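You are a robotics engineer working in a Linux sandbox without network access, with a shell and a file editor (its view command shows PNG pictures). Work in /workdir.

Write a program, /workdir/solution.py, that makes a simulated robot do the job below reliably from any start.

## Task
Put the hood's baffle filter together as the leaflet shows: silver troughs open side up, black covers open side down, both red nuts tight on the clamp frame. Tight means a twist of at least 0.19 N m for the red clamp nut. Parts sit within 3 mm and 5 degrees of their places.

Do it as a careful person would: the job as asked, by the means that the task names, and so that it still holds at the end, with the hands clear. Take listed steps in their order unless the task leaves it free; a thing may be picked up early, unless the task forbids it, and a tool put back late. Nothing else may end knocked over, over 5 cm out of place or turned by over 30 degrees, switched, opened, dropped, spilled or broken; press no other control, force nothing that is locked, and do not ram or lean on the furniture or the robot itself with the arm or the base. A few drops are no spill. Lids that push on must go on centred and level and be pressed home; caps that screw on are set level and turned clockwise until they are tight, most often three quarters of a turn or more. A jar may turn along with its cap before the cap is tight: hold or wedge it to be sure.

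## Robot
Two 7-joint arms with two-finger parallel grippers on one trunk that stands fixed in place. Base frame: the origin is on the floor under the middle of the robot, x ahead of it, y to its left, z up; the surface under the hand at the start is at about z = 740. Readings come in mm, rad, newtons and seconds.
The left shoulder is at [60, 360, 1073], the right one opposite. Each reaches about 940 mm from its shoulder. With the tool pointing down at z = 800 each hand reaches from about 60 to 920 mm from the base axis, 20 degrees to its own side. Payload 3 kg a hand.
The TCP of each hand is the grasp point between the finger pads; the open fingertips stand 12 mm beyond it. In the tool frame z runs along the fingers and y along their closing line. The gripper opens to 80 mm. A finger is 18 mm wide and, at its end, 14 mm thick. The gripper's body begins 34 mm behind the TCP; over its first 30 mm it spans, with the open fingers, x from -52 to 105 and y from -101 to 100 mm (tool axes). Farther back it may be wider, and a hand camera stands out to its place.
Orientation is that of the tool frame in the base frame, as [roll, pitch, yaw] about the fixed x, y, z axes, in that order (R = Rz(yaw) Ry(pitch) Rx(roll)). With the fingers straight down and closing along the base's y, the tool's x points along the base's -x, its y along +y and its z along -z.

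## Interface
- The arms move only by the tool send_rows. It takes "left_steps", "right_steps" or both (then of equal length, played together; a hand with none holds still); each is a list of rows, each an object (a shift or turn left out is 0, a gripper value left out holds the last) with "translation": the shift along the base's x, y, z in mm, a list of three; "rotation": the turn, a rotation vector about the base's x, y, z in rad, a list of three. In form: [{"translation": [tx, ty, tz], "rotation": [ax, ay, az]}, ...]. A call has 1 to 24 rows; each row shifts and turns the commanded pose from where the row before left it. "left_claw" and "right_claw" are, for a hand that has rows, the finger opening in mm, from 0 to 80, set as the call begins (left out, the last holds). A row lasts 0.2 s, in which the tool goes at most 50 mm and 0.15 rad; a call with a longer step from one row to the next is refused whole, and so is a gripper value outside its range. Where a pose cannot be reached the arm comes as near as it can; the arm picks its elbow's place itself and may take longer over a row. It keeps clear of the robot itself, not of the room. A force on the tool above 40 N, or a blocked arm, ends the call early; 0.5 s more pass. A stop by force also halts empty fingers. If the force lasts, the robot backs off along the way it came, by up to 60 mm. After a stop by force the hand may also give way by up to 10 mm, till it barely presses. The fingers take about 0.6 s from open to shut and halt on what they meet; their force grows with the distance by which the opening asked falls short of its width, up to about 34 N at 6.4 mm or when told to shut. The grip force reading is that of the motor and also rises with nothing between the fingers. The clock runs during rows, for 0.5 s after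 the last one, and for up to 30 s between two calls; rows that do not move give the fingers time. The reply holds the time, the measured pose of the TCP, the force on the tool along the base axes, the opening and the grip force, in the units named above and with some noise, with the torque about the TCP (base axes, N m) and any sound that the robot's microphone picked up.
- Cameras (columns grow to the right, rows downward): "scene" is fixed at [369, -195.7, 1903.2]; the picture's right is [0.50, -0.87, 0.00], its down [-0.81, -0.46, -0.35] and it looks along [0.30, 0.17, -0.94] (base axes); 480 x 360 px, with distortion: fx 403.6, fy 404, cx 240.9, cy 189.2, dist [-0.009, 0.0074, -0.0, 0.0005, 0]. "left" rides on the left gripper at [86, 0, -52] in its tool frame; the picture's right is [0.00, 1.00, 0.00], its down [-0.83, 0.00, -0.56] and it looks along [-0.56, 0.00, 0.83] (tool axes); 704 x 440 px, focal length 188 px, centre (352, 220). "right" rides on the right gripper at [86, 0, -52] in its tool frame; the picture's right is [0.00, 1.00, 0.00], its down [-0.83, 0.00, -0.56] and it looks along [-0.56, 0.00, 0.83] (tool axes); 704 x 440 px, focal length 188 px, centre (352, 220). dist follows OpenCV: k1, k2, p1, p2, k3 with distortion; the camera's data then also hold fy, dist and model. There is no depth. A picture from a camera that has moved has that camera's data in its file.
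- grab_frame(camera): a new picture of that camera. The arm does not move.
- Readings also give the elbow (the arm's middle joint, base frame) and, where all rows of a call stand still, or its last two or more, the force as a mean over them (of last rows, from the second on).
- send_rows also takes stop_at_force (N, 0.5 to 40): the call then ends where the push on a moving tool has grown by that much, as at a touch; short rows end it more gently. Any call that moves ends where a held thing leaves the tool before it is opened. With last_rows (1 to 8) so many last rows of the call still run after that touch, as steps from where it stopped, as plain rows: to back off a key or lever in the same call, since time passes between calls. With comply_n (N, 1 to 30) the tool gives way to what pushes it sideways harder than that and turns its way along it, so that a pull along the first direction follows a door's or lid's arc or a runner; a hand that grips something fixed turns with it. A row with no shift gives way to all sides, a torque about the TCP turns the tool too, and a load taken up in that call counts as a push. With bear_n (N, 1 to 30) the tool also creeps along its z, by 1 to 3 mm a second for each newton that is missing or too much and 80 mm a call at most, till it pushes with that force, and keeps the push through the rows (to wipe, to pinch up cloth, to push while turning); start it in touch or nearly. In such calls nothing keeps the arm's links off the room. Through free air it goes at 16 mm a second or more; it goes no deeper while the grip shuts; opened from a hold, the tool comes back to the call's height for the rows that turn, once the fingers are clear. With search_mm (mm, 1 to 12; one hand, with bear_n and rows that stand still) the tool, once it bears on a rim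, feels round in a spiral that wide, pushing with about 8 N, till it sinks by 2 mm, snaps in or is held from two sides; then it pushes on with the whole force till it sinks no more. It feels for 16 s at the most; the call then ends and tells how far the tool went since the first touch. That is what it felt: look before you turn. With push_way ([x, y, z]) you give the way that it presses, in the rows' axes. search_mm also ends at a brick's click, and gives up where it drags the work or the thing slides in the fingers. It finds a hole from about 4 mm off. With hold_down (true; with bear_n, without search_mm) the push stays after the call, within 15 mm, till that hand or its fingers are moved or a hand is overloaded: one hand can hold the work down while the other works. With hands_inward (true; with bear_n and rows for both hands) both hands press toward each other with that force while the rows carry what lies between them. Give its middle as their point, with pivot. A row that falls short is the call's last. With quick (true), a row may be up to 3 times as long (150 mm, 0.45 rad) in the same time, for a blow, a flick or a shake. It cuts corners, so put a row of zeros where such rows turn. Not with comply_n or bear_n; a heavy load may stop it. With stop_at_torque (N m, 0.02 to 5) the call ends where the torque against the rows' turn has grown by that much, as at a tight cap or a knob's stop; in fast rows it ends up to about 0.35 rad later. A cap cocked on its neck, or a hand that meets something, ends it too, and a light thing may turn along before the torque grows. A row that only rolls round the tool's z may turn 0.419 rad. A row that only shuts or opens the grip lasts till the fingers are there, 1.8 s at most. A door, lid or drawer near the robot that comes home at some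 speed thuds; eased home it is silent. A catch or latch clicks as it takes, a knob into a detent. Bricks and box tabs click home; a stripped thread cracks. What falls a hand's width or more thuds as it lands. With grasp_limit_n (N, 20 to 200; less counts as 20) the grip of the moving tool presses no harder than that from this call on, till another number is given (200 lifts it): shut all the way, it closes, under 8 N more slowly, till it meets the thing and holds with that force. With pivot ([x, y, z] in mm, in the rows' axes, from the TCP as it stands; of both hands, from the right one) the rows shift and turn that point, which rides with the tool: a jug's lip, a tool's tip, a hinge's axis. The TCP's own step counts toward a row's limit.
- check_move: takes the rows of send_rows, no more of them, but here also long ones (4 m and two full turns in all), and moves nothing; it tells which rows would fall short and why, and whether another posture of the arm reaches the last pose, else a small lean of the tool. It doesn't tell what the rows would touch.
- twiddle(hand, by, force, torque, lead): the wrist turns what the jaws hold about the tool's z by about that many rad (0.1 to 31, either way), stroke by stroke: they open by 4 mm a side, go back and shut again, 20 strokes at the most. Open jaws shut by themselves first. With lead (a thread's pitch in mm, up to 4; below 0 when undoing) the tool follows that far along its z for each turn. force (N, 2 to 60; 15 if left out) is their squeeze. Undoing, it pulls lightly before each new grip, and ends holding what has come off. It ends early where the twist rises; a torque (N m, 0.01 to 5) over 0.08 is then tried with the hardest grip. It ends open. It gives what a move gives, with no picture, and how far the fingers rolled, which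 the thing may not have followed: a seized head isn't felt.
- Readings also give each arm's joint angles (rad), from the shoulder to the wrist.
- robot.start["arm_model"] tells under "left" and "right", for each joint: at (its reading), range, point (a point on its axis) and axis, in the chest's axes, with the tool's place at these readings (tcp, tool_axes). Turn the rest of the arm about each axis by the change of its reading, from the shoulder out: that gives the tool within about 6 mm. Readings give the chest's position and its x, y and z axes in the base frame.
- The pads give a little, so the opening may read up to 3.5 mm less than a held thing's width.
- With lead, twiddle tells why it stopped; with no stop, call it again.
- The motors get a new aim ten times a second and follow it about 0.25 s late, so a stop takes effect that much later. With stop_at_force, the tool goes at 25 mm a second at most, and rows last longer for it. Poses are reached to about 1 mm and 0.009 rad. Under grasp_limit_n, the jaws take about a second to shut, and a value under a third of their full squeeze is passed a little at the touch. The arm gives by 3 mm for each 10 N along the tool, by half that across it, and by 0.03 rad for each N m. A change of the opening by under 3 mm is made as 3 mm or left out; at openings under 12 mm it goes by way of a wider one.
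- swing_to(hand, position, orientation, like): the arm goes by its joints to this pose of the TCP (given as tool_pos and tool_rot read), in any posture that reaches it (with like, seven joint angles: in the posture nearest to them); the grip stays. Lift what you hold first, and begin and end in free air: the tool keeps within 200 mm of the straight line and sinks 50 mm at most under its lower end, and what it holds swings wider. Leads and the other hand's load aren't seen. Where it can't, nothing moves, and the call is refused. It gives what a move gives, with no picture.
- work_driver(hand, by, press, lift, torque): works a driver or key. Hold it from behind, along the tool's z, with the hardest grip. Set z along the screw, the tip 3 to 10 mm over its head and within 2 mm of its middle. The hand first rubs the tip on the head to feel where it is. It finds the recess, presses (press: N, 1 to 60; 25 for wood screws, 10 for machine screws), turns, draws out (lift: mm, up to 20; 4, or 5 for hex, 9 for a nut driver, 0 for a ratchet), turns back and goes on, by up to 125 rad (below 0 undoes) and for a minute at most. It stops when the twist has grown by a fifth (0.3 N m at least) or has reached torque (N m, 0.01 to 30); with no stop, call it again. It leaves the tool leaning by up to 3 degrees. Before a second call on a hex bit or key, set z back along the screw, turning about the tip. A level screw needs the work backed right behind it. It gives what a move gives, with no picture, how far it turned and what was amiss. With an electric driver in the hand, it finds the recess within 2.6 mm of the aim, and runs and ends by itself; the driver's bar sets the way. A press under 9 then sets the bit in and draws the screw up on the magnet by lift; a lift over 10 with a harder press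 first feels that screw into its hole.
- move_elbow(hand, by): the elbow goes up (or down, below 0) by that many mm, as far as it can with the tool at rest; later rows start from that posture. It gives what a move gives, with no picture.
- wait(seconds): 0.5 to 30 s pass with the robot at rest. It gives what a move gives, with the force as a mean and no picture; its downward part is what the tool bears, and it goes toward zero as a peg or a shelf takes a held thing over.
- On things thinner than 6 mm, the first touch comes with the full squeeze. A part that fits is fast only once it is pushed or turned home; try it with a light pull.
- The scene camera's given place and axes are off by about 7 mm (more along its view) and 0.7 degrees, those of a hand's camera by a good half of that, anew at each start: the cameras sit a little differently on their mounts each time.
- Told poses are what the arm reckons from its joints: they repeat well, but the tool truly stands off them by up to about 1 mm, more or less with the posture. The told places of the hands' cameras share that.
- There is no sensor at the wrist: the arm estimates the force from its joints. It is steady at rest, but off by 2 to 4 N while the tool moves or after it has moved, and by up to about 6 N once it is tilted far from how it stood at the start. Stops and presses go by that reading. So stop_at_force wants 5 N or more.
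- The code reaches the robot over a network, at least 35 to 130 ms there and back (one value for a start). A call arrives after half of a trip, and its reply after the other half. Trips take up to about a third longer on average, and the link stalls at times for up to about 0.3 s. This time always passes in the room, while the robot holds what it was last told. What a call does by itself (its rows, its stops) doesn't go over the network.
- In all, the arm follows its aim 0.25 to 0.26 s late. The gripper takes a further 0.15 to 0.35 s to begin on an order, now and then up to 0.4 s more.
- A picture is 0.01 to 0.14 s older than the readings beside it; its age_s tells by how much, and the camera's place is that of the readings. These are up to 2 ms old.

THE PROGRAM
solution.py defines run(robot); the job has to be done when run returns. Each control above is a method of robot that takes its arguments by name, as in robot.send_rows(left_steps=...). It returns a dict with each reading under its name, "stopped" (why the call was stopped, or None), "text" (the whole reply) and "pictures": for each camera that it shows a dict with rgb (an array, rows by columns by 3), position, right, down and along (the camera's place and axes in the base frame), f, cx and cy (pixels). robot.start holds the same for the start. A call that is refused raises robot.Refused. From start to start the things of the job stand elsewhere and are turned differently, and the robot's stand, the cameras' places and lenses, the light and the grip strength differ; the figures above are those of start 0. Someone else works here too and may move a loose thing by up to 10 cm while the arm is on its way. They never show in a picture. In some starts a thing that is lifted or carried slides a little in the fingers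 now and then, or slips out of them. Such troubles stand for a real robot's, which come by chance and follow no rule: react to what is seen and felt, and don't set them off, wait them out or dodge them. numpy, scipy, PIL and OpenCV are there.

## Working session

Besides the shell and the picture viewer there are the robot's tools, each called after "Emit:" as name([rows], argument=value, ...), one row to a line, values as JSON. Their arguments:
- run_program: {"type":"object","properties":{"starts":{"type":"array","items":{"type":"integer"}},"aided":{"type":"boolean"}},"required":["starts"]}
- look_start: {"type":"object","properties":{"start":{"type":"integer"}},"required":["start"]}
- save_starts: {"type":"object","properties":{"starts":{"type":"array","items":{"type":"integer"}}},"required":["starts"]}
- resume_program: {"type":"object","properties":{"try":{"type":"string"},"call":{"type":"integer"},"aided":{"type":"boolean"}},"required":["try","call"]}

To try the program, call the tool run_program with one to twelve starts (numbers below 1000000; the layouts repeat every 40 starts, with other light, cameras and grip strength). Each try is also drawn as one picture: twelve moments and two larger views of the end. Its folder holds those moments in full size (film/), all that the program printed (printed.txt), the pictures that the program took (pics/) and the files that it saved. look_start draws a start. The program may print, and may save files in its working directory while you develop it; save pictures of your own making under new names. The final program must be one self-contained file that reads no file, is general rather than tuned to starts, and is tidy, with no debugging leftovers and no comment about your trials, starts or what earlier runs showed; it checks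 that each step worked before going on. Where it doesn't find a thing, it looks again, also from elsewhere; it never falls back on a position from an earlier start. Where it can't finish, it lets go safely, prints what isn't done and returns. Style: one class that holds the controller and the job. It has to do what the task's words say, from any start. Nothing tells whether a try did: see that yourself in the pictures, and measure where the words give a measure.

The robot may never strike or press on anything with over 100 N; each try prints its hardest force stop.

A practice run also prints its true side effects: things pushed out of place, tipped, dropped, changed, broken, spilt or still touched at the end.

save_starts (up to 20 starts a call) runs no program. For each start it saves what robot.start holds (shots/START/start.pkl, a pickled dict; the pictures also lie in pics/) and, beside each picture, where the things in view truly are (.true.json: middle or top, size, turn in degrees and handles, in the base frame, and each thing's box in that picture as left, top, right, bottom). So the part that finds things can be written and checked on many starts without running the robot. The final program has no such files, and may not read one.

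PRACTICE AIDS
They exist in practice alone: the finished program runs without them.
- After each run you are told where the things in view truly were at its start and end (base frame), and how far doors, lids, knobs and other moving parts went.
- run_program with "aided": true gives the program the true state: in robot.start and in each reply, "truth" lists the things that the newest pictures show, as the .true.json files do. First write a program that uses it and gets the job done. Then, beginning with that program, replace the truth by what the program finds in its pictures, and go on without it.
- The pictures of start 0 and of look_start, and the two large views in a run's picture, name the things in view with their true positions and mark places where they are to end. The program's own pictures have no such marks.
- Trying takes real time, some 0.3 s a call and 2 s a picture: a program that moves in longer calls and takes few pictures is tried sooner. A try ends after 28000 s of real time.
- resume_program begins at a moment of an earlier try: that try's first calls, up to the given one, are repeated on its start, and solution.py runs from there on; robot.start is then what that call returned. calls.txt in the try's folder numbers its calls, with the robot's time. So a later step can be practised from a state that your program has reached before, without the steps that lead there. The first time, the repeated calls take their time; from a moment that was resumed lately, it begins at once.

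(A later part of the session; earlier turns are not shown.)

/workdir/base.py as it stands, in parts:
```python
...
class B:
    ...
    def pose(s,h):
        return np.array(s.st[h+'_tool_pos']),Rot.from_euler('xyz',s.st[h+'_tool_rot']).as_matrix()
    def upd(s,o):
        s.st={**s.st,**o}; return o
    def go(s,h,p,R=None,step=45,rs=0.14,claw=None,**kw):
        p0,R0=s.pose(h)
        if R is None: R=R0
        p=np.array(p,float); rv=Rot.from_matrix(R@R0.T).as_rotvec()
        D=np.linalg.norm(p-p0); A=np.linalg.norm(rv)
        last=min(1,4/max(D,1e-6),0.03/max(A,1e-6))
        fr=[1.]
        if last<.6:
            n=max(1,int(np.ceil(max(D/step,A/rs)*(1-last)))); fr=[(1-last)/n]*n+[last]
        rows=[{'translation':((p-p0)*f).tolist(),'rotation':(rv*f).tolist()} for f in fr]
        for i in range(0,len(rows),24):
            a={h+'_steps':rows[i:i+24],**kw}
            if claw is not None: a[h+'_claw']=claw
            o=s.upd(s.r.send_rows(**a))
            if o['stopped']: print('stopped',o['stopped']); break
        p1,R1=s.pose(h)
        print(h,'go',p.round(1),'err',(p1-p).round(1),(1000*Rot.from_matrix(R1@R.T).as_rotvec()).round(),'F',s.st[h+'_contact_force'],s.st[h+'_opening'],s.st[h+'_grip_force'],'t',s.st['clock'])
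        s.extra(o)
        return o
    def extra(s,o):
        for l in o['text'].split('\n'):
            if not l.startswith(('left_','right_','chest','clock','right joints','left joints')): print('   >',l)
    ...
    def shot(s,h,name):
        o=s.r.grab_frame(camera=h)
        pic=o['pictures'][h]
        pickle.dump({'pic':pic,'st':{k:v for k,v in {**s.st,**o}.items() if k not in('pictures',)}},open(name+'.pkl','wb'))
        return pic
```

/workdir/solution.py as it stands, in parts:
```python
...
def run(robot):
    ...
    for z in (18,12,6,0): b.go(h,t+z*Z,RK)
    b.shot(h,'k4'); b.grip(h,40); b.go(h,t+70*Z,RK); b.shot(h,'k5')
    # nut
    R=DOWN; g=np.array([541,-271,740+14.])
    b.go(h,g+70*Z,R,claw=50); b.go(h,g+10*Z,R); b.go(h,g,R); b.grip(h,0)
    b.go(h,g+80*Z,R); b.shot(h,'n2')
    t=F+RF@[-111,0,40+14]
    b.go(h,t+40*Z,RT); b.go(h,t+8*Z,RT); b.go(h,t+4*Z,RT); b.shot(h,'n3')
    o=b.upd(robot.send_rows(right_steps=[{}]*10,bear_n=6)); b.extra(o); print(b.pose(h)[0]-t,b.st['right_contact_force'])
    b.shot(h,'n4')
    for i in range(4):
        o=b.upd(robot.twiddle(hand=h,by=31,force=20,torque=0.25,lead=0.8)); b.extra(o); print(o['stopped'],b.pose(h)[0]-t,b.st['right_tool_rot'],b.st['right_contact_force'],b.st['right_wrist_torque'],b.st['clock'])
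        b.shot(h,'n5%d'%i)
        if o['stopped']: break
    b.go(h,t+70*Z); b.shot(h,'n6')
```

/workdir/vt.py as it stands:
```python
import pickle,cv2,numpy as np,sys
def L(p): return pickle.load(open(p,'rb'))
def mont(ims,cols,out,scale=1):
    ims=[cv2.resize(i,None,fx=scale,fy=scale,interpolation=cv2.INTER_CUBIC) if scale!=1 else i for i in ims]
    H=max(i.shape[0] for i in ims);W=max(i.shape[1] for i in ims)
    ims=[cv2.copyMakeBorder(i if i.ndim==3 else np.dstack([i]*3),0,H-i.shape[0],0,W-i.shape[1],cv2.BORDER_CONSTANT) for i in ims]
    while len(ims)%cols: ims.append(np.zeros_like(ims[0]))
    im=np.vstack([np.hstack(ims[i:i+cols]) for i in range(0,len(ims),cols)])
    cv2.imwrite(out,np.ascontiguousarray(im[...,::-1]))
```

```bash
cd /workdir; d=$(ls -d runs/* | tail -1); cat $d/printed.txt | cut -c1-400
```

```text
left go [ 450.  450. 1050.] err [-0.2 -0.3  0. ] [-2.  2.  1.] F [1.5, -0.2, 0.2] 80.0 0.0 t 1.6
right go [500.6  66.7 798. ] err [-0.2 -0.6  0.8] [-4.  2. -2.] F [-0.2, 0.0, 1.1] 20.2 0.1 t 4.3
right go [500.6  66.7 768. ] err [ 0.3 -0.2 -0.4] [ 7.  3. -2.] F [-0.2, 0.2, 1.3] 20.2 0.1 t 5.5
right go [500.6  66.7 758. ] err [ 0.  -0.   0.2] [-1. -2.  0.] F [-0.7, -0.2, 0.8] 20.2 0.1 t 6.5
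grip 0 2.4 34.4 [500.4, 67.0, 758.3] t 8.0
right go [500.6  66.7 818. ] err [-0.2  0.2 -0.2] [-1. -2. -2.] F [1.2, 0.6, -1.1] 2.4 34.2 t 9.4
right go [679.2 -22.7 811. ] err [0.1 0.  0.1] [ 2. -0. -1.] F [-2.0, -0.6, -0.6] 2.4 33.3 t 11.6
right go [679.2 -22.7 785. ] err [-0.   0.4 -0.2] [ 2. -0.  7.] F [-1.0, -0.7, 0.8] 2.4 34.4 t 12.6
right go [679.2 -22.7 779. ] err [0.1 0.3 0.7] [-4. -5. -2.] F [0.0, -0.4, 0.0] 2.4 33.9 t 13.6
right go [679.2 -22.7 773. ] err [ 0.2 -0.5 -0.5] [-1.  7. -1.] F [0.1, 0.2, 1.4] 2.4 33.7 t 14.7
right go [679.2 -22.7 767. ] err [ 0.1 -0.2 -0.2] [ 4. -0. -2.] F [0.0, -0.1, -0.1] 2.4 34.2 t 15.5
right go [679.2 -22.7 761.5] err [-0.1  0.   0.8] [-4. -3.  1.] F [-0.4, -0.1, 1.4] 2.4 34.1 t 16.4
grip 12 12.4 0.1 [679.1, -22.7, 762.3] t 17.6
right go [679.2 -22.7 831. ] err [-0.3  0.1 -0.1] [ 2.  5. -0.] F [-0.7, 0.4, -1.3] 12.4 0.0 t 18.8
grip 60 60.0 0.0 [679.1, -22.6, 830.9] t 20.5
right go [ 437.9 -273.   828. ] err [ 0.   0.  -0.5] [-0. -0.  4.] F [-1.0, 0.8, 0.1] 60.0 0.0 t 23.3
right go [ 437.9 -273.   768. ] err [-0.6 -0.3  0.4] [ 1. -2.  2.] F [-1.0, 2.1, 0.7] 60.0 0.0 t 24.6
right go [ 437.9 -273.   758. ] err [0.6 0.4 0. ] [ 2. -3. -0.] F [0.5, 1.0, 1.1] 60.0 0.1 t 25.7
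grip 0 39.4 33.6 [438.4, -272.7, 757.9] t 27.4
right go [ 437.9 -273.   828. ] err [-0.1  0.6 -0.1] [-1.  2. -8.] F [-0.8, 0.5, -1.3] 39.4 34.1 t 28.7
right go [680.  -15.  816.5] err [ 0.4 -0.1  0. ] [ 0. -3.  6.] F [-1.7, 0.4, -1.4] 39.4 34.4 t 31.6
right go [680.  -15.  788.5] err [-0.3 -0.4 -0.7] [ 0. -3. -3.] F [-1.8, -0.7, -0.3] 39.4 34.1 t 32.7
right go [680.  -15.  783.5] err [0.2 0.6 1.2] [ 2.  6. -3.] F [-1.6, -0.5, 0.1] 39.4 33.9 t 33.8
right go [680.  -15.  779.5] err [-0.  -0.3  0.5] [-1.  9.  2.] F [-1.1, 0.9, 2.4] 39.5 34.5 t 34.7
right go [680.  -15.  775.5] err [-0.3 -0.5  0.2] [ 0. -2.  2.] F [-0.5, 2.1, 3.5] 39.5 33.6 t 35.6
grip 48 48.4 0.1 [679.8, -15.3, 773.7] t 37.0
right go [680.  -15.  836.5] err [0.1 0.2 0.8] [ 2. -0.  2.] F [-1.1, 1.4, -0.5] 48.4 0.1 t 38.3
grip 40 40.4 0.0 [680.0, -14.8, 837.3] t 39.5
right go [ 733.6 -244.3  839. ] err [-0.1 -0.5 -0.5] [ 4. -4. -3.] F [-0.3, 1.7, 0.5] 40.4 0.1 t 43.0
right go [ 733.6 -244.3  779. ] err [-0.1  0.7 -1. ] [-2.  6. -2.] F [0.3, -0.2, 1.4] 40.4 0.1 t 44.2
right go [ 733.6 -244.3  769. ] err [0.2 0.1 1. ] [ 0.  4. -2.] F [-0.5, 1.1, 1.8] 40.4 0.0 t 45.3
grip 0 11.8 33.3 [734.1, -244.2, 770.2] t 46.6
right go [ 733.6 -244.3  839. ] err [ 0.  -0.1 -0.5] [-3.  1. -2.] F [-0.4, 0.5, -2.8] 11.8 33.7 t 47.8
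right go [685.5  38.7 838.5] err [ 0.1  0.1 -0.4] [ 2. -2.  9.] F [0.7, 0.1, -2.1] 11.8 34.9 t 50.4
right go [685.5  38.7 815.5] err [-0.1 -0.1 -0.3] [-1.  6. -9.] F [-1.0, 0.5, -0.5] 11.8 34.3 t 51.5
right go [685.5  38.7 811.5] err [-0.6 -0.3  0.9] [ 2. -2.  0.] F [-1.1, 1.2, -1.6] 11.8 34.0 t 52.5
right go [685.5  38.7 805.5] err [0.8 0.  2. ] [-4.  4. -2.] F [0.9, 0.7, 3.6] 11.9 33.7 t 53.5
right go [685.5  38.7 799.5] err [0.2 0.1 4. ] [ 0.  2. -1.] F [1.4, -0.7, 10.2] 12.1 33.9 t 54.6
right go [685.5  38.7 793.5] err [1.2 0.7 7.3] [ 4. -6.  0.] F [-1.6, -3.7, 23.2] 12.4 33.4 t 55.7
grip 40 40.0 0.1 [685.7, 39.1, 801.2] t 58.4
right go [685.5  38.7 863.5] err [ -0.8  -0.4 -13.5] [ -1. -14.   0.] F [-1.9, -0.4, -1.1] 40.0 0.0 t 59.6
right go [ 541. -271.  824.] err [0.  0.4 0.4] [-6.  4.  2.] F [-0.3, -0.5, -0.5] 50.0 0.1 t 62.8
right go [ 541. -271.  764.] err [-0.2 -0.5 -0.3] [0. 0. 1.] F [-0.5, 0.4, 0.8] 50.0 0.0 t 64.1
right go [ 541. -271.  754.] err [ 0.5 -0.1 -0.3] [0. 0. 1.] F [-0.6, -0.1, 0.3] 50.0 0.0 t 65.2
grip 0 25.2 34.1 [541.5, -271.0, 753.8] t 66.9
right go [ 541. -271.  834.] err [-0.3  0.4  0.7] [ 0. -2.  1.] F [0.0, -0.2, -1.3] 25.2 33.9 t 68.2
right go [674.2 -71.7 834. ] err [ 0.1 -0.2 -0.5] [ 1. -0. -3.] F [-1.6, -0.9, 0.7] 25.0 32.5 t 70.6
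right go [674.2 -71.7 802. ] err [0.3 0.3 0.2] [-2.  0.  4.] F [0.4, -1.6, 1.8] 25.0 32.9 t 71.7
right go [674.2 -71.7 798. ] err [-0.4  0.3 -0.3] [-2.  0. -5.] F [-0.2, -0.6, -0.4] 25.0 32.9 t 72.5
[ 0.15579626  0.42783639 -4.5       ] [-1.0, -1.8, 5.9]
   > fingers rolled: 17.279
   > strokes: 7
None [-0.74420374 -0.47216361 -1.        ] [3.141, -0.009, 1.454] [-0.2, 0.6, -1.3] [-0.08, 0.01, 0.06] 139.8
   > fingers rolled: 15.708
   > strokes: 6
None [-2.14420374 -1.17216361  0.4       ] [3.138, -0.009, 1.45] [0.3, 0.5, 0.5] [-0.08, 0.03, 0.01] 201.7
   > fingers rolled: 15.708
   > strokes: 6
None [-2.54420374 -2.67216361 -1.6       ] [3.126, -0.005, 1.442] [-0.8, 1.2, 0.3] [-0.17, 0.06, 0.15] 263.1
   > fingers rolled: 15.708
   > strokes: 6
None [-2.54420374 -3.77216361 -2.2       ] [3.142, 0.008, 1.426] [-0.4, 0.6, 0.4] [-0.1, -0.01, 0.06] 325.1
right go [674.2 -71.7 864. ] err [0.1 0.6 0.7] [0. 0. 0.] F [-2.3, 0.1, -1.0] 38.5 0.0 t 326.6
```

```bash
cd /workdir; python3 -c "
from vt import *
P=lambda n:L(f'runs/007_start0/{n}.pkl')['pic']['rgb'][::-1,::-1]
mont([P(n)[30:,60:644] for n in ('t3','t4','t5','c3','c4','c5','k3','k4','k5')],3,'v/a.png',1.1)
mont([P(n)[90:220,270:440] for n in ('n2','n3','n4','n50','n51','n52','n53')]+[P('n6')[160:290,270:440]],4,'v/b.png',2.5)
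"
```

```text
(no output)
```

View /workdir/v/a.png

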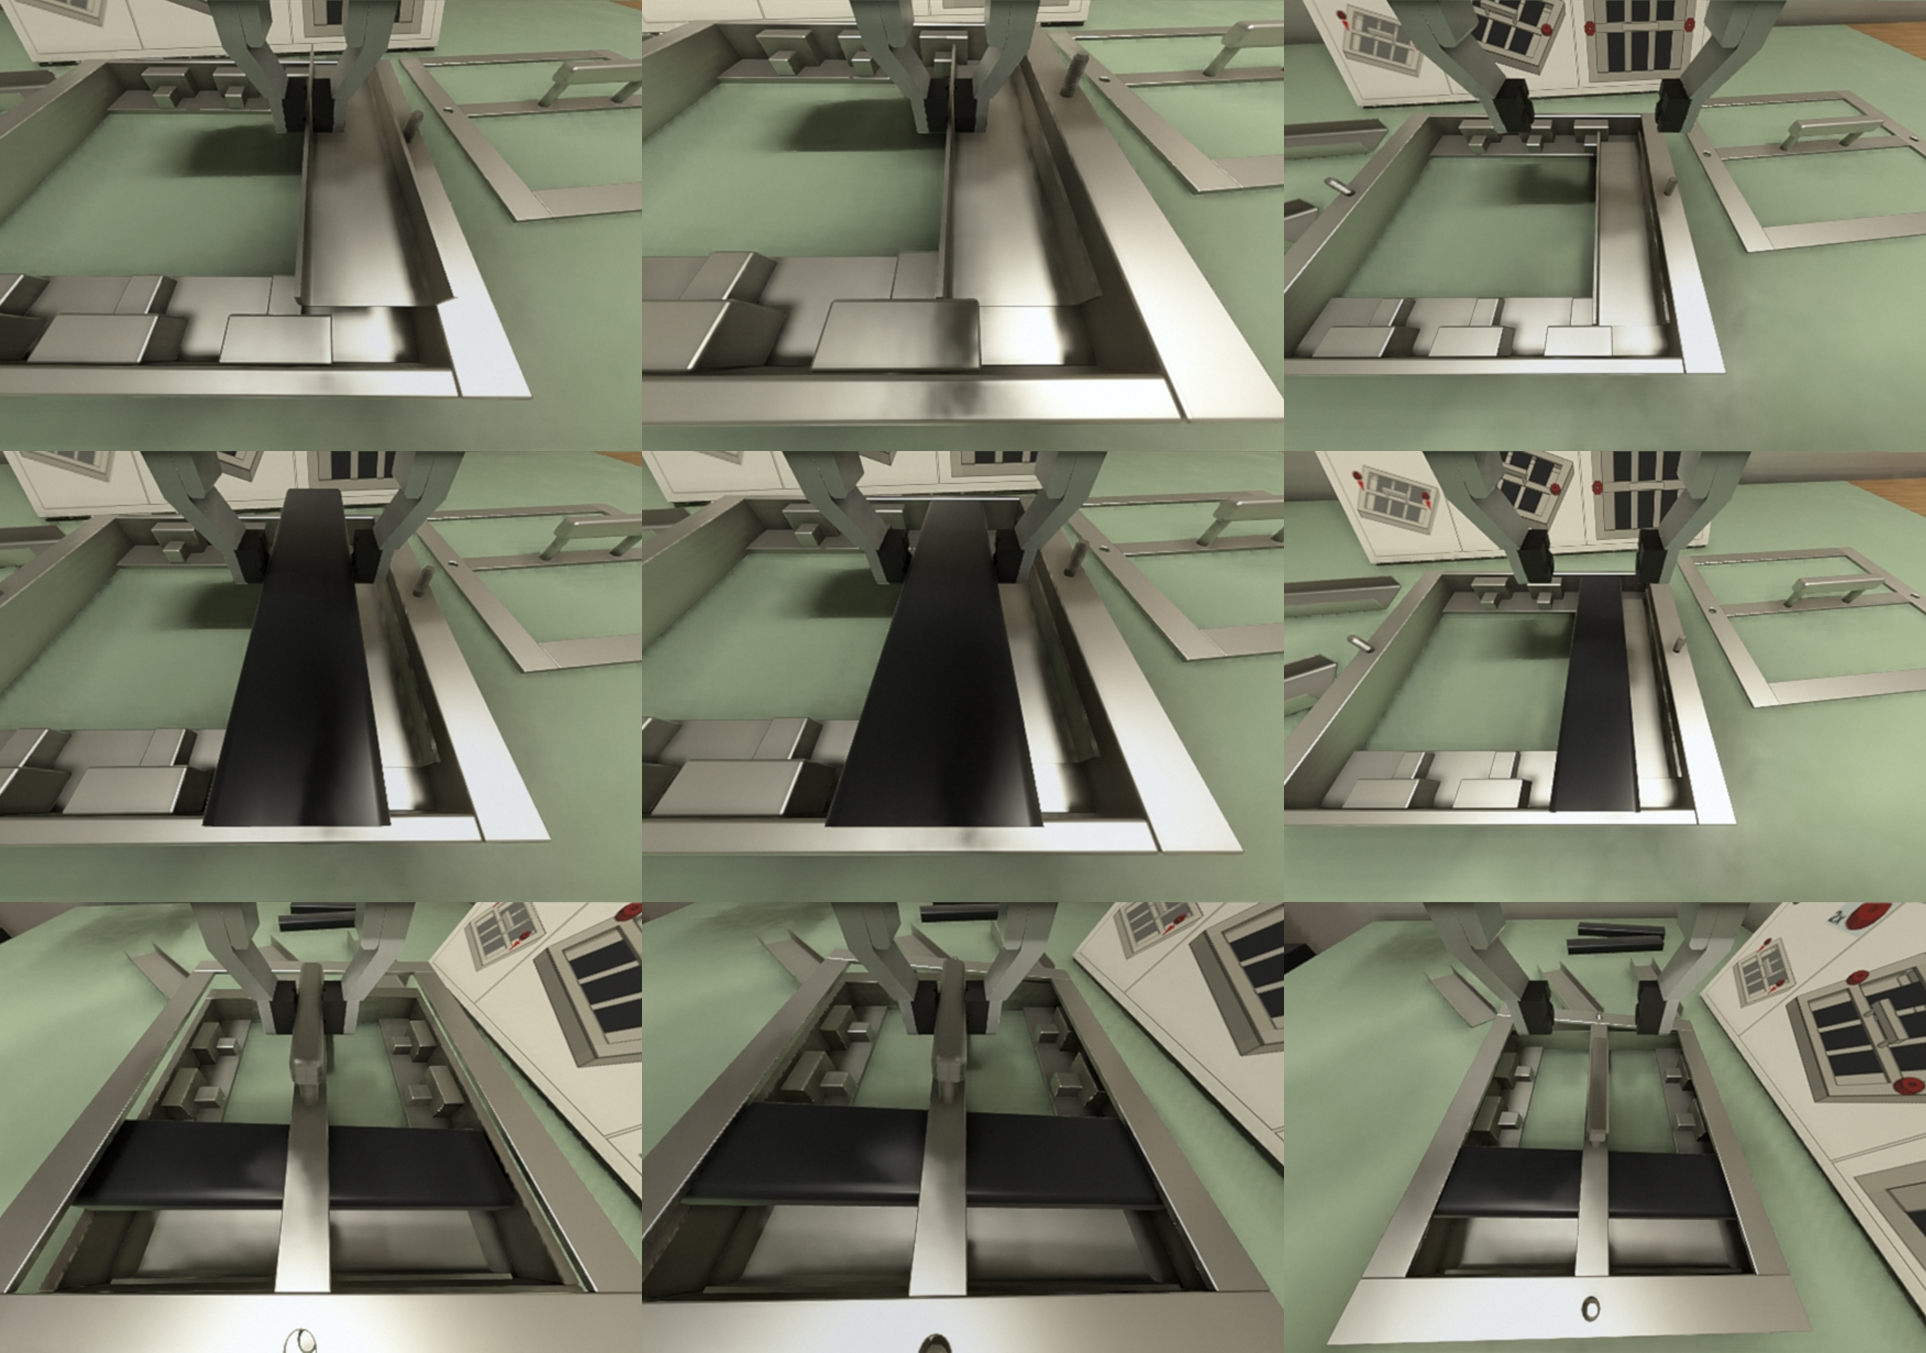

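View /workdir/v/b.png

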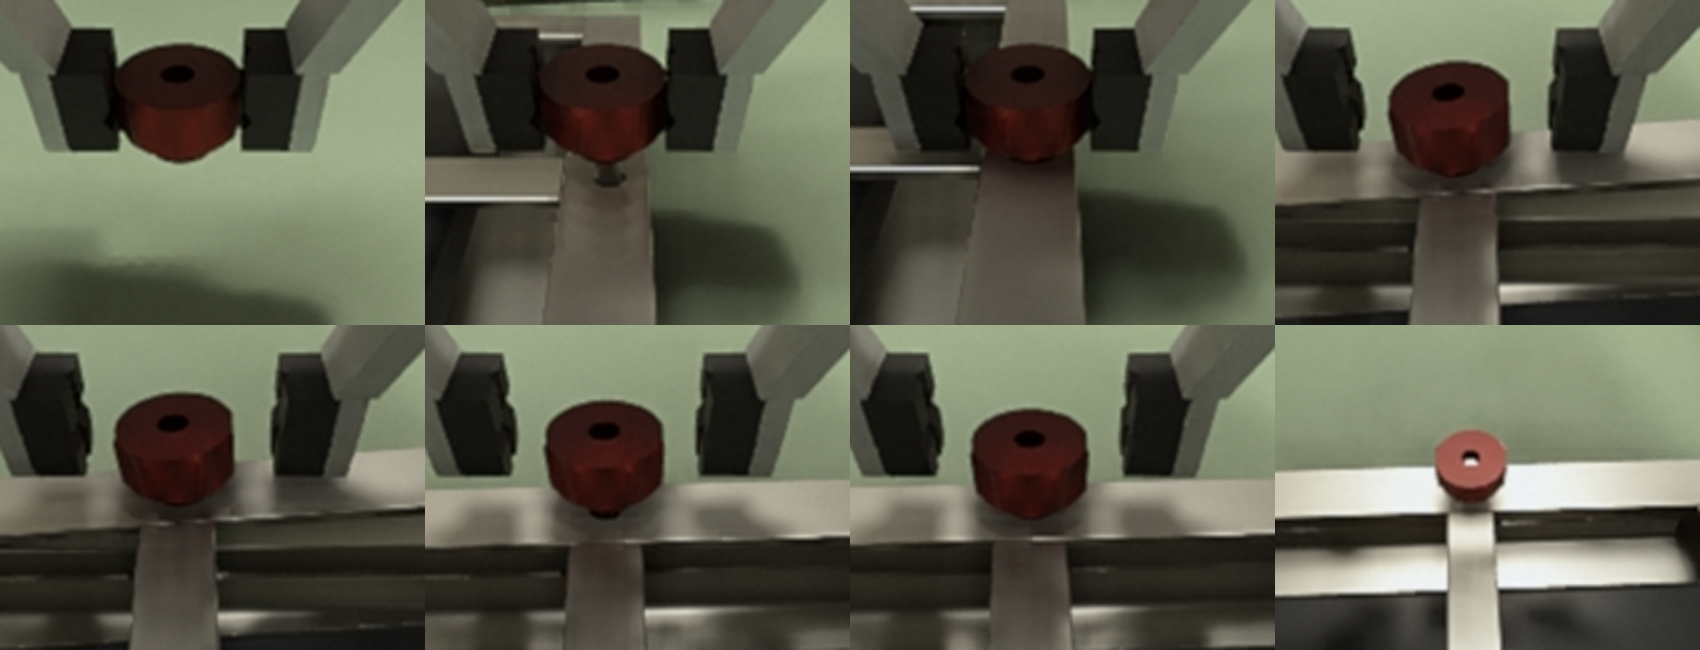

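```bash
cd /workdir; tail -14 runs/007_start0/calls.txt; cat base.py > solution.py; cat >> solution.py <<'E'
def run(robot):
    b=B(robot); h='right'; Z=np.array([0,0,1.]); rad=np.radians
    def rep(tag,o):
        b.upd(o); b.extra(o); s=b.st
        print(tag,o['stopped'],s['right_tool_pos'],s['right_tool_rot'],'q7',s['right_joint angles'][6],'F',s['right_contact_force'],'T',s['right_wrist_torque'],s['right_opening'],s['right_grip_force'],s['clock'],s["right joints allow a turn about the tool's z of"] if "right joints allow a turn about the tool's z of" in s else '')
    def roll(a,step=.41,pre=0,dz=0):
        n=int(np.ceil(abs(a)/step)); return [{}]*pre+[{'rotation':[0,0,-a/n],'translation':[0,0,dz/n]}]*n
    rep('w',robot.wait(seconds=.5))
    q7=b.st['right_joint angles'][6]
    rep('wind',robot.send_rows(right_steps=roll(-3.45-q7)))
    b.shot(h,'a0')
    rep('press',robot.send_rows(right_steps=[{}]*8,bear_n=6))
    b.shot(h,'a1')
    rep('first',robot.send_rows(right_steps=roll(5.3),bear_n=6))
    b.shot(h,'a2')
    for i in range(15):
        rep('back',robot.send_rows(right_steps=roll(-5.3,pre=3),right_claw=36))
        if i%3==0: b.shot(h,'b%d'%i)
        rep('shut',robot.send_rows(right_steps=[{}],right_claw=0))
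        o=robot.send_rows(right_steps=roll(5.3,dz=-.8),stop_at_torque=0.15); rep('turn%d'%i,o)
        if o['stopped']: break
    b.shot(h,'c0')
    rep('w',robot.wait(seconds=.5))
    rep('back',robot.send_rows(right_steps=roll(-1,pre=3),right_claw=36))
    rep('shut',robot.send_rows(right_steps=[{}],right_claw=0))
    for i in range(12):
        rep('t',robot.send_rows(right_steps=roll(.05)+[{}]*2))
        if i%4==3: b.shot(h,'d%d'%i)
    rep('open',robot.send_rows(right_steps=[{}],right_claw=40))
    b.go(h,b.pose(h)[0]+70*Z); b.shot(h,'n6')
E
```

```text
64 72.5 s send_rows
65 72.7 s grab_frame
66 75.3 s send_rows
67 75.5 s grab_frame
68 139.8 s twiddle
69 139.9 s grab_frame
70 201.7 s twiddle
71 201.8 s grab_frame
72 263.1 s twiddle
73 263.2 s grab_frame
74 325.1 s twiddle
75 325.3 s grab_frame
76 326.6 s send_rows
77 326.7 s grab_frame
```

Emit:
resume_program(try="007_start0", call=65)

```text
start 0: the program ran to its end; ended at 134 s after 39 calls; force stops 0; side effects: none; picture: runs/008_start0/film.png
truly, at the start (base frame, mm): filter frame middle [686.0, 39.0, 760.0], turned 84.0 degrees; silver trough middle [508.0, 270.0, 747.0], turned 36.0 degrees; silver trough middle [485.0, 55.0, 747.0], turned 36.0 degrees; silver trough middle [660.0, 270.0, 747.0], turned 22.0 degrees; silver trough middle [790.0, 275.0, 747.0], turned 1.0 degrees; black cover middle [753.0, 438.0, 747.0], turned -87.0 degrees; black cover middle [777.0, 518.0, 747.0], turned 78.0 degrees; black cover middle [438.0, -274.0, 747.0], turned 150.0 degrees; clamp frame middle [734.0, -244.0, 756.0], turned -90.0 degrees; red clamp nut middle [541.0, -271.0, 747.0], turned -146.0 degrees; red clamp nut middle [715.0, -474.0, 747.0], turned 133.0 degrees
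truly, at the end (base frame, mm): filter frame middle [696.0, 5.0, 760.0], turned 96.0 degrees; silver trough middle [508.0, 270.0, 747.0], turned 36.0 degrees; silver trough middle [704.0, -75.0, 751.0], turned 95.0 degrees; silver trough middle [660.0, 270.0, 747.0], turned 22.0 degrees; silver trough middle [790.0, 275.0, 747.0], turned 1.0 degrees; black cover middle [753.0, 438.0, 747.0], turned -87.0 degrees; black cover middle [777.0, 518.0, 747.0], turned 78.0 degrees; black cover middle [702.0, -49.0, 758.0], turned 95.0 degrees; clamp frame middle [695.0, 6.0, 781.0], turned -84.0 degrees; red clamp nut middle [707.0, -105.0, 782.0], turned 152.0 degrees; red clamp nut middle [715.0, -474.0, 747.0], turned 133.0 degrees; baffle filter leaflet middle [950.0, 36.0, 873.0], turned -90.0 degrees
ne
turn2 stopped in row 3 (right hand): the torque grew by the amount asked; the commanded pose is now the measured one [673.3, -71.5, 783.6] [-3.14, 0.0, -0.045] q7 -2.229 F [-0.9, 2.3, -0.6] T [-0.22, -0.04, 0.17] 0.0 26.9 109.9 [5.236, -1.571]
w None [673.2, -71.8, 783.2] [-3.138, -0.002, -0.045] q7 -2.229 F [-0.6, 2.8, -1.0] T [-0.29, 0.01, 0.16] 0.0 26.2 111.2 [5.236, -1.571]
back None [673.7, -72.0, 783.3] [3.141, -0.005, 0.957] q7 -3.17 F [-1.2, 0.5, -0.3] T [0.09, 0.02, 0.13] 36.0 0.1 113.5 [6.109, -0.524]
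shut None [673.8, -72.1, 783.4] [-3.141, -0.004, 0.95] q7 -3.166 F [-1.3, 0.0, -0.2] T [0.12, 0.0, 0.15] 0.0 26.6 114.9 [6.109, -0.524]
t None [673.8, -72.1, 783.3] [-3.141, -0.004, 0.904] q7 -3.122 F [-0.7, 0.2, 1.1] T [-0.03, 0.09, 0.16] 0.0 26.7 116.2 [6.109, -0.524]
t None [673.8, -72.3, 783.2] [-3.141, -0.003, 0.854] q7 -3.075 F [-0.8, 0.6, 0.7] T [-0.08, -0.04, 0.13] 0.0 26.1 117.4 [6.109, -0.698]
t None [673.6, -71.9, 784.2] [3.141, -0.004, 0.806] q7 -3.03 F [-0.3, 0.6, 0.5] T [-0.11, 0.05, 0.04] 0.0 27.0 118.7 [5.934, -0.698]
t None [673.7, -71.9, 784.1] [3.141, -0.003, 0.749] q7 -2.976 F [0.4, 0.2, 1.1] T [-0.1, 0.16, 0.01] 0.0 26.5 119.9 [5.934, -0.698]
t None [673.7, -72.0, 784.1] [3.141, -0.004, 0.702] q7 -2.932 F [-0.1, 2.2, -0.7] T [-0.25, 0.11, 0.1] 0.0 26.6 121.3 [5.934, -0.698]
t None [673.7, -72.1, 784.0] [-3.142, -0.004, 0.653] q7 -2.887 F [-0.6, 1.3, 0.5] T [-0.19, 0.14, 0.06] 0.0 26.6 122.6 [5.934, -0.873]
t None [673.6, -72.1, 783.8] [-3.142, -0.003, 0.602] q7 -2.84 F [-0.2, 0.3, 0.1] T [-0.07, 0.08, 0.15] 0.0 26.7 123.8 [5.76, -0.873]
t None [673.6, -72.2, 783.7] [3.141, -0.004, 0.555] q7 -2.796 F [-0.5, 0.9, 0.1] T [-0.19, -0.02, 0.18] 0.0 26.3 125.1 [5.76, -0.873]
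t None [673.4, -71.6, 783.8] [-3.142, -0.002, 0.504] q7 -2.738 F [-0.9, 0.6, 0.8] T [-0.03, 0.03, 0.05] 0.0 26.1 126.5 [5.76, -1.047]
t None [673.3, -72.1, 783.3] [-3.14, -0.002, 0.456] q7 -2.695 F [-0.2, 0.8, 1.0] T [-0.15, 0.09, 0.06] 0.0 26.5 127.8 [5.585, -1.047]
t None [673.4, -72.0, 783.3] [-3.14, -0.002, 0.405] q7 -2.646 F [-1.5, 0.1, 0.7] T [-0.11, -0.03, 0.01] 0.0 25.7 129.1 [5.585, -1.047]
t None [673.4, -72.1, 783.3] [-3.14, -0.002, 0.355] q7 -2.599 F [-0.6, 0.3, -0.2] T [-0.11, 0.0, 0.14] 0.0 26.2 130.3 [5.585, -1.047]
open None [673.4, -72.2, 783.2] [-3.14, -0.002, 0.355] q7 -2.599 F [-0.7, 0.3, -0.1] T [-0.1, -0.03, 0.13] 40.0 0.0 132.0 [5.585, -1.047]
right go [673.4 -72.2 853.2] err [-0.5  0.5  0. ] [0. 0. 0.] F [-0.3, 0.1, 0.7] 40.0 0.1 t 133.2
```

```bash
cd /workdir; d=$(ls -d runs/* | tail -1); echo $d; cat $d/printed.txt | cut -c1-300 | grep -v '^shut'
```

```text
runs/008_start0
w None [674.1, -71.7, 797.7] [-3.14, 0.0, 3.035] q7 0.682 F [-0.1, -0.1, -0.6] T [0.0, 0.04, 0.15] 25.0 33.1 73.8 
wind None [674.4, -72.6, 798.6] [-3.14, 0.002, 0.869] q7 -3.077 F [-0.3, 0.5, 0.8] T [-0.09, 0.17, 0.17] 25.0 33.0 76.7 [6.109, -0.524]
press None [674.3, -71.7, 789.6] [-3.14, 0.0, 0.88] q7 -3.084 F [-1.4, -0.2, 5.4] T [-0.12, 0.07, 0.23] 25.0 32.7 79.1 [6.109, -0.524]
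first None [674.6, -72.2, 789.6] [3.14, -0.002, 1.864] q7 1.667 F [-1.0, -2.6, 5.7] T [0.04, 0.1, 0.19] 24.8 32.9 83.7 [0.873, -5.934]
back None [673.8, -72.3, 787.7] [-3.141, -0.007, 0.893] q7 -3.114 F [-0.8, 2.5, 0.1] T [-0.17, 0.02, 0.13] 35.8 0.1 88.3 [6.109, -0.524]
turn0 None [674.1, -71.9, 785.3] [-3.14, 0.002, 1.855] q7 1.672 F [-0.2, -0.1, -0.6] T [0.01, 0.03, 0.2] 0.0 26.7 93.5 [0.873, -5.934]
back None [674.3, -72.1, 786.2] [3.136, -0.003, 0.897] q7 -3.11 F [0.2, 1.9, 0.0] T [-0.22, 0.08, 0.15] 36.0 0.0 97.8 [6.109, -0.524]
turn1 None [673.6, -72.1, 784.8] [3.14, -0.002, 1.859] q7 1.674 F [-0.4, 1.8, 0.2] T [-0.15, 0.06, 0.02] 0.0 26.4 102.5 [0.873, -5.934]
back None [673.3, -71.8, 784.5] [-3.141, -0.005, 0.896] q7 -3.103 F [-1.7, 1.0, -0.4] T [-0.12, -0.05, -0.02] 36.0 0.1 106.9 [6.109, -0.524]
   > stopped in row 3 (right hand): the torque grew by the amount asked; the commanded pose is now the measured one
turn2 stopped in row 3 (right hand): the torque grew by the amount asked; the commanded pose is now the measured one [673.3, -71.5, 783.6] [-3.14, 0.0, -0.045] q7 -2.229 F [-0.9, 2.3, -0.6] T [-0.22, -0.04, 0.17] 0.0 26.9 109.9 [5.236, -1.571]
w None [673.2, -71.8, 783.2] [-3.138, -0.002, -0.045] q7 -2.229 F [-0.6, 2.8, -1.0] T [-0.29, 0.01, 0.16] 0.0 26.2 111.2 [5.236, -1.571]
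back None [673.7, -72.0, 783.3] [3.141, -0.005, 0.957] q7 -3.17 F [-1.2, 0.5, -0.3] T [0.09, 0.02, 0.13] 36.0 0.1 113.5 [6.109, -0.524]
t None [673.8, -72.1, 783.3] [-3.141, -0.004, 0.904] q7 -3.122 F [-0.7, 0.2, 1.1] T [-0.03, 0.09, 0.16] 0.0 26.7 116.2 [6.109, -0.524]
t None [673.8, -72.3, 783.2] [-3.141, -0.003, 0.854] q7 -3.075 F [-0.8, 0.6, 0.7] T [-0.08, -0.04, 0.13] 0.0 26.1 117.4 [6.109, -0.698]
t None [673.6, -71.9, 784.2] [3.141, -0.004, 0.806] q7 -3.03 F [-0.3, 0.6, 0.5] T [-0.11, 0.05, 0.04] 0.0 27.0 118.7 [5.934, -0.698]
t None [673.7, -71.9, 784.1] [3.141, -0.003, 0.749] q7 -2.976 F [0.4, 0.2, 1.1] T [-0.1, 0.16, 0.01] 0.0 26.5 119.9 [5.934, -0.698]
t None [673.7, -72.0, 784.1] [3.141, -0.004, 0.702] q7 -2.932 F [-0.1, 2.2, -0.7] T [-0.25, 0.11, 0.1] 0.0 26.6 121.3 [5.934, -0.698]
t None [673.7, -72.1, 784.0] [-3.142, -0.004, 0.653] q7 -2.887 F [-0.6, 1.3, 0.5] T [-0.19, 0.14, 0.06] 0.0 26.6 122.6 [5.934, -0.873]
t None [673.6, -72.1, 783.8] [-3.142, -0.003, 0.602] q7 -2.84 F [-0.2, 0.3, 0.1] T [-0.07, 0.08, 0.15] 0.0 26.7 123.8 [5.76, -0.873]
t None [673.6, -72.2, 783.7] [3.141, -0.004, 0.555] q7 -2.796 F [-0.5, 0.9, 0.1] T [-0.19, -0.02, 0.18] 0.0 26.3 125.1 [5.76, -0.873]
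t None [673.4, -71.6, 783.8] [-3.142, -0.002, 0.504] q7 -2.738 F [-0.9, 0.6, 0.8] T [-0.03, 0.03, 0.05] 0.0 26.1 126.5 [5.76, -1.047]
t None [673.3, -72.1, 783.3] [-3.14, -0.002, 0.456] q7 -2.695 F [-0.2, 0.8, 1.0] T [-0.15, 0.09, 0.06] 0.0 26.5 127.8 [5.585, -1.047]
t None [673.4, -72.0, 783.3] [-3.14, -0.002, 0.405] q7 -2.646 F [-1.5, 0.1, 0.7] T [-0.11, -0.03, 0.01] 0.0 25.7 129.1 [5.585, -1.047]
t None [673.4, -72.1, 783.3] [-3.14, -0.002, 0.355] q7 -2.599 F [-0.6, 0.3, -0.2] T [-0.11, 0.0, 0.14] 0.0 26.2 130.3 [5.585, -1.047]
open None [673.4, -72.2, 783.2] [-3.14, -0.002, 0.355] q7 -2.599 F [-0.7, 0.3, -0.1] T [-0.1, -0.03, 0.13] 40.0 0.0 132.0 [5.585, -1.047]
right go [673.4 -72.2 853.2] err [-0.5  0.5  0. ] [0. 0. 0.] F [-0.3, 0.1, 0.7] 40.0 0.1 t 133.2
```

```bash
cd /workdir; python3 -c "
from vt import *
P=lambda n:L(f'runs/008_start0/{n}.pkl')['pic']['rgb'][::-1,::-1]
mont([P(n)[30:330,152:552] for n in ('a0','a1','a2','b0','c0','n6')],3,'v/a.png',1.5)
"; cat runs/008_start0/calls.txt | sed -n 64,78p; ls runs/008_start0/film
```

```text
64 72.5 s send_rows
65 72.7 s grab_frame
66 73.8 s wait
67 76.7 s send_rows
68 76.8 s grab_frame
69 79.1 s send_rows
70 79.3 s grab_frame
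71 83.7 s send_rows
72 83.8 s grab_frame
73 88.3 s send_rows
74 88.5 s grab_frame
75 89.7 s send_rows
76 93.5 s send_rows
77 97.8 s send_rows
78 99.2 s send_rows
00_0s.png
01_12s.png
02_23s.png
03_34s.png
04_45s.png
05_56s.png
06_74s.png
07_88s.png
08_99s.png
09_113s.png
10_127s.png
11_134s.png
```

View /workdir/v/a.png

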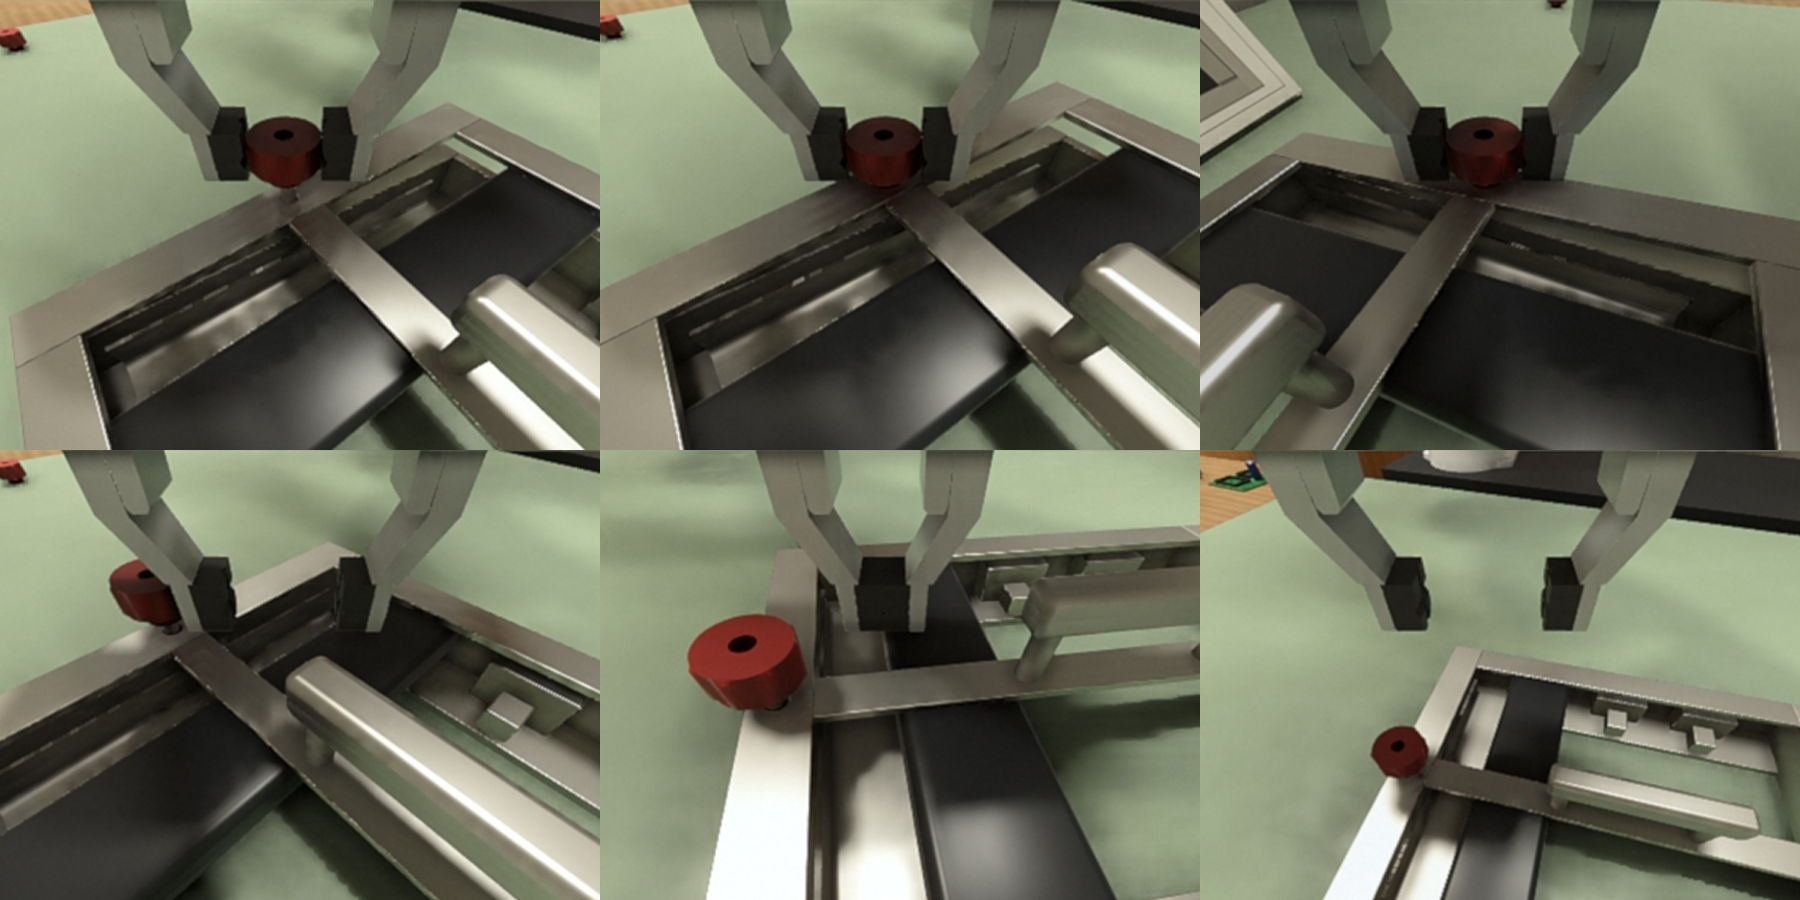

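```bash
cd /workdir; cat base.py > solution.py; cat >> solution.py <<'E'
def run(robot):
    b=B(robot); h='right'; Z=np.array([0,0,1.]); rad=np.radians
    def rep(tag,o):
        b.upd(o); s=b.st
        fr=[(t['centre'],t['yaw']) for t in o.get('truth',[]) if t['name'] in('filter frame','red clamp nut')]
        print(tag,o['stopped'],s['right_tool_pos'],s['right_tool_rot'],'q',s['right_joint angles'],'F',s['right_contact_force'][2],'T',s['right_wrist_torque'][2],s['right_opening'],s['clock'],fr)
    def roll(a,step=.41,pre=0,dz=0):
        n=int(np.ceil(abs(a)/step)); return [{}]*pre+[{'rotation':[0,0,-a/n],'translation':[0,0,dz/n]}]*n
    rep('w',robot.wait(seconds=.5))
    rep('open',robot.send_rows(right_steps=[{}],right_claw=36))
    rep('g',robot.grab_frame(camera=h))
    for i in range(2): rep('back',robot.send_rows(right_steps=roll(-2.25,step=.15)))
    rep('g',robot.grab_frame(camera=h))
    rep('shut',robot.send_rows(right_steps=[{}],right_claw=0))
    rep('turn',robot.send_rows(right_steps=roll(4.5,dz=-.7)))
    rep('open',robot.send_rows(right_steps=[{}],right_claw=36))
    rep('g',robot.grab_frame(camera=h))
    rep('back',robot.send_rows(right_steps=roll(-4.5)))
    rep('g',robot.grab_frame(camera=h))
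    rep('shut',robot.send_rows(right_steps=[{}],right_claw=0))
    rep('turn',robot.send_rows(right_steps=roll(4.5,dz=-.7)))
    rep('back',robot.send_rows(right_steps=roll(-4.5,pre=3),right_claw=36))
    rep('g',robot.grab_frame(camera=h))
E
```

```text
(no output)
```

Emit:
resume_program(try="008_start0", call=72, aided=true)

```text
start 0: the program ran to its end; ended at 111 s after 16 calls; force stops 0; side effects: none; picture: runs/009_start0/film.png
truly, at the start (base frame, mm): filter frame middle [686.0, 39.0, 760.0], turned 84.0 degrees; silver trough middle [508.0, 270.0, 747.0], turned 36.0 degrees; silver trough middle [485.0, 55.0, 747.0], turned 36.0 degrees; silver trough middle [660.0, 270.0, 747.0], turned 22.0 degrees; silver trough middle [790.0, 275.0, 747.0], turned 1.0 degrees; black cover middle [753.0, 438.0, 747.0], turned -87.0 degrees; black cover middle [777.0, 518.0, 747.0], turned 78.0 degrees; black cover middle [438.0, -274.0, 747.0], turned 150.0 degrees; clamp frame middle [734.0, -244.0, 756.0], turned -90.0 degrees; red clamp nut middle [541.0, -271.0, 747.0], turned -146.0 degrees; red clamp nut middle [715.0, -474.0, 747.0], turned 133.0 degrees
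truly, at the end (base frame, mm): filter frame middle [694.0, 4.0, 760.0], turned 95.0 degrees; silver trough middle [508.0, 270.0, 747.0], turned 36.0 degrees; silver trough middle [702.0, -76.0, 751.0], turned 95.0 degrees; silver trough middle [660.0, 270.0, 747.0], turned 22.0 degrees; silver trough middle [790.0, 275.0, 747.0], turned 1.0 degrees; black cover middle [753.0, 438.0, 747.0], turned -87.0 degrees; black cover middle [777.0, 518.0, 747.0], turned 78.0 degrees; black cover middle [700.0, -49.0, 758.0], turned 95.0 degrees; clamp frame middle [693.0, 5.0, 781.0], turned -85.0 degrees; red clamp nut middle [705.0, -106.0, 782.0], turned 155.0 degrees; red clamp nut middle [715.0, -474.0, 747.0], turned 133.0 degrees; baffle filter leaflet middle [950.0, 36.0, 873.0], turned -90.0 degrees
 133.0)]
g None [673.3, -71.9, 787.0] [3.135, 0.0, 0.086] q [-0.155, 0.967, 0.707, 1.62, -0.791, 0.864, -2.351] F 0.8 T 0.09 35.6 93.9 [([690.0, 3.0, 760.0], 94.0), ([697.0, -107.0, 782.0], -177.0), ([715.0, -474.0, 747.0], 133.0)]
shut None [673.6, -72.0, 787.0] [3.136, 0.0, 0.082] q [-0.155, 0.967, 0.707, 1.618, -0.789, 0.864, -2.347] F 0.8 T 0.07 0.0 95.4 [([690.0, 3.0, 760.0], 94.0), ([697.0, -107.0, 782.0], -179.0), ([715.0, -474.0, 747.0], 133.0)]
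turn None [674.3, -72.6, 786.2] [3.14, -0.002, 1.859] q [0.511, 0.791, -0.082, 1.665, 0.094, 0.688, 1.665] F -0.6 T 0.14 0.0 98.3 [([690.0, 3.0, 760.0], 94.0), ([697.0, -107.0, 782.0], -179.0), ([715.0, -474.0, 747.0], 133.0)]
open None [674.0, -71.7, 786.6] [3.14, -0.002, 1.864] q [0.511, 0.791, -0.08, 1.663, 0.093, 0.689, 1.66] F -0.1 T 0.1 36.0 99.5 [([690.0, 3.0, 760.0], 94.0), ([697.0, -107.0, 782.0], -179.0), ([715.0, -474.0, 747.0], 133.0)]
g None [674.0, -71.7, 786.6] [3.14, -0.002, 1.864] q [0.511, 0.791, -0.08, 1.663, 0.093, 0.689, 1.66] F -0.1 T 0.1 36.0 99.5 [([690.0, 3.0, 760.0], 94.0), ([697.0, -107.0, 782.0], -179.0), ([715.0, -474.0, 747.0], 133.0)]
back None [673.7, -72.8, 785.3] [-3.141, -0.004, 0.089] q [-0.166, 0.976, 0.716, 1.62, -0.803, 0.859, -2.351] F 0.1 T 0.06 36.0 102.5 [([694.0, 4.0, 760.0], 95.0), ([704.0, -106.0, 782.0], 166.0), ([715.0, -474.0, 747.0], 133.0)]
g None [673.7, -72.8, 785.3] [-3.141, -0.004, 0.089] q [-0.166, 0.976, 0.716, 1.62, -0.803, 0.859, -2.351] F 0.1 T 0.06 36.0 102.5 [([694.0, 4.0, 760.0], 95.0), ([704.0, -106.0, 782.0], 166.0), ([715.0, -474.0, 747.0], 133.0)]
shut None [673.8, -72.6, 786.6] [-3.141, -0.003, 0.082] q [-0.166, 0.972, 0.716, 1.621, -0.799, 0.859, -2.344] F -0.9 T 0.06 0.0 104.1 [([694.0, 4.0, 760.0], 95.0), ([704.0, -106.0, 782.0], 166.0), ([715.0, -474.0, 747.0], 133.0)]
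turn None [674.4, -71.8, 785.3] [-3.141, -0.002, 1.855] q [0.51, 0.792, -0.079, 1.662, 0.091, 0.689, 1.67] F -0.3 T 0.01 0.0 107.0 [([694.0, 4.0, 760.0], 95.0), ([704.0, -106.0, 782.0], 166.0), ([715.0, -474.0, 747.0], 133.0)]
back None [673.4, -71.5, 785.1] [3.14, -0.007, 0.088] q [-0.154, 0.967, 0.702, 1.623, -0.791, 0.85, -2.351] F 0.6 T 0.08 36.0 110.9 [([694.0, 4.0, 760.0], 95.0), ([705.0, -106.0, 782.0], 155.0), ([715.0, -474.0, 747.0], 133.0)]
g None [673.4, -71.5, 785.1] [3.14, -0.007, 0.088] q [-0.154, 0.967, 0.702, 1.623, -0.791, 0.85, -2.351] F 0.6 T 0.08 36.0 110.9 [([694.0, 4.0, 760.0], 95.0), ([705.0, -106.0, 782.0], 155.0), ([715.0, -474.0, 747.0], 133.0)]
```

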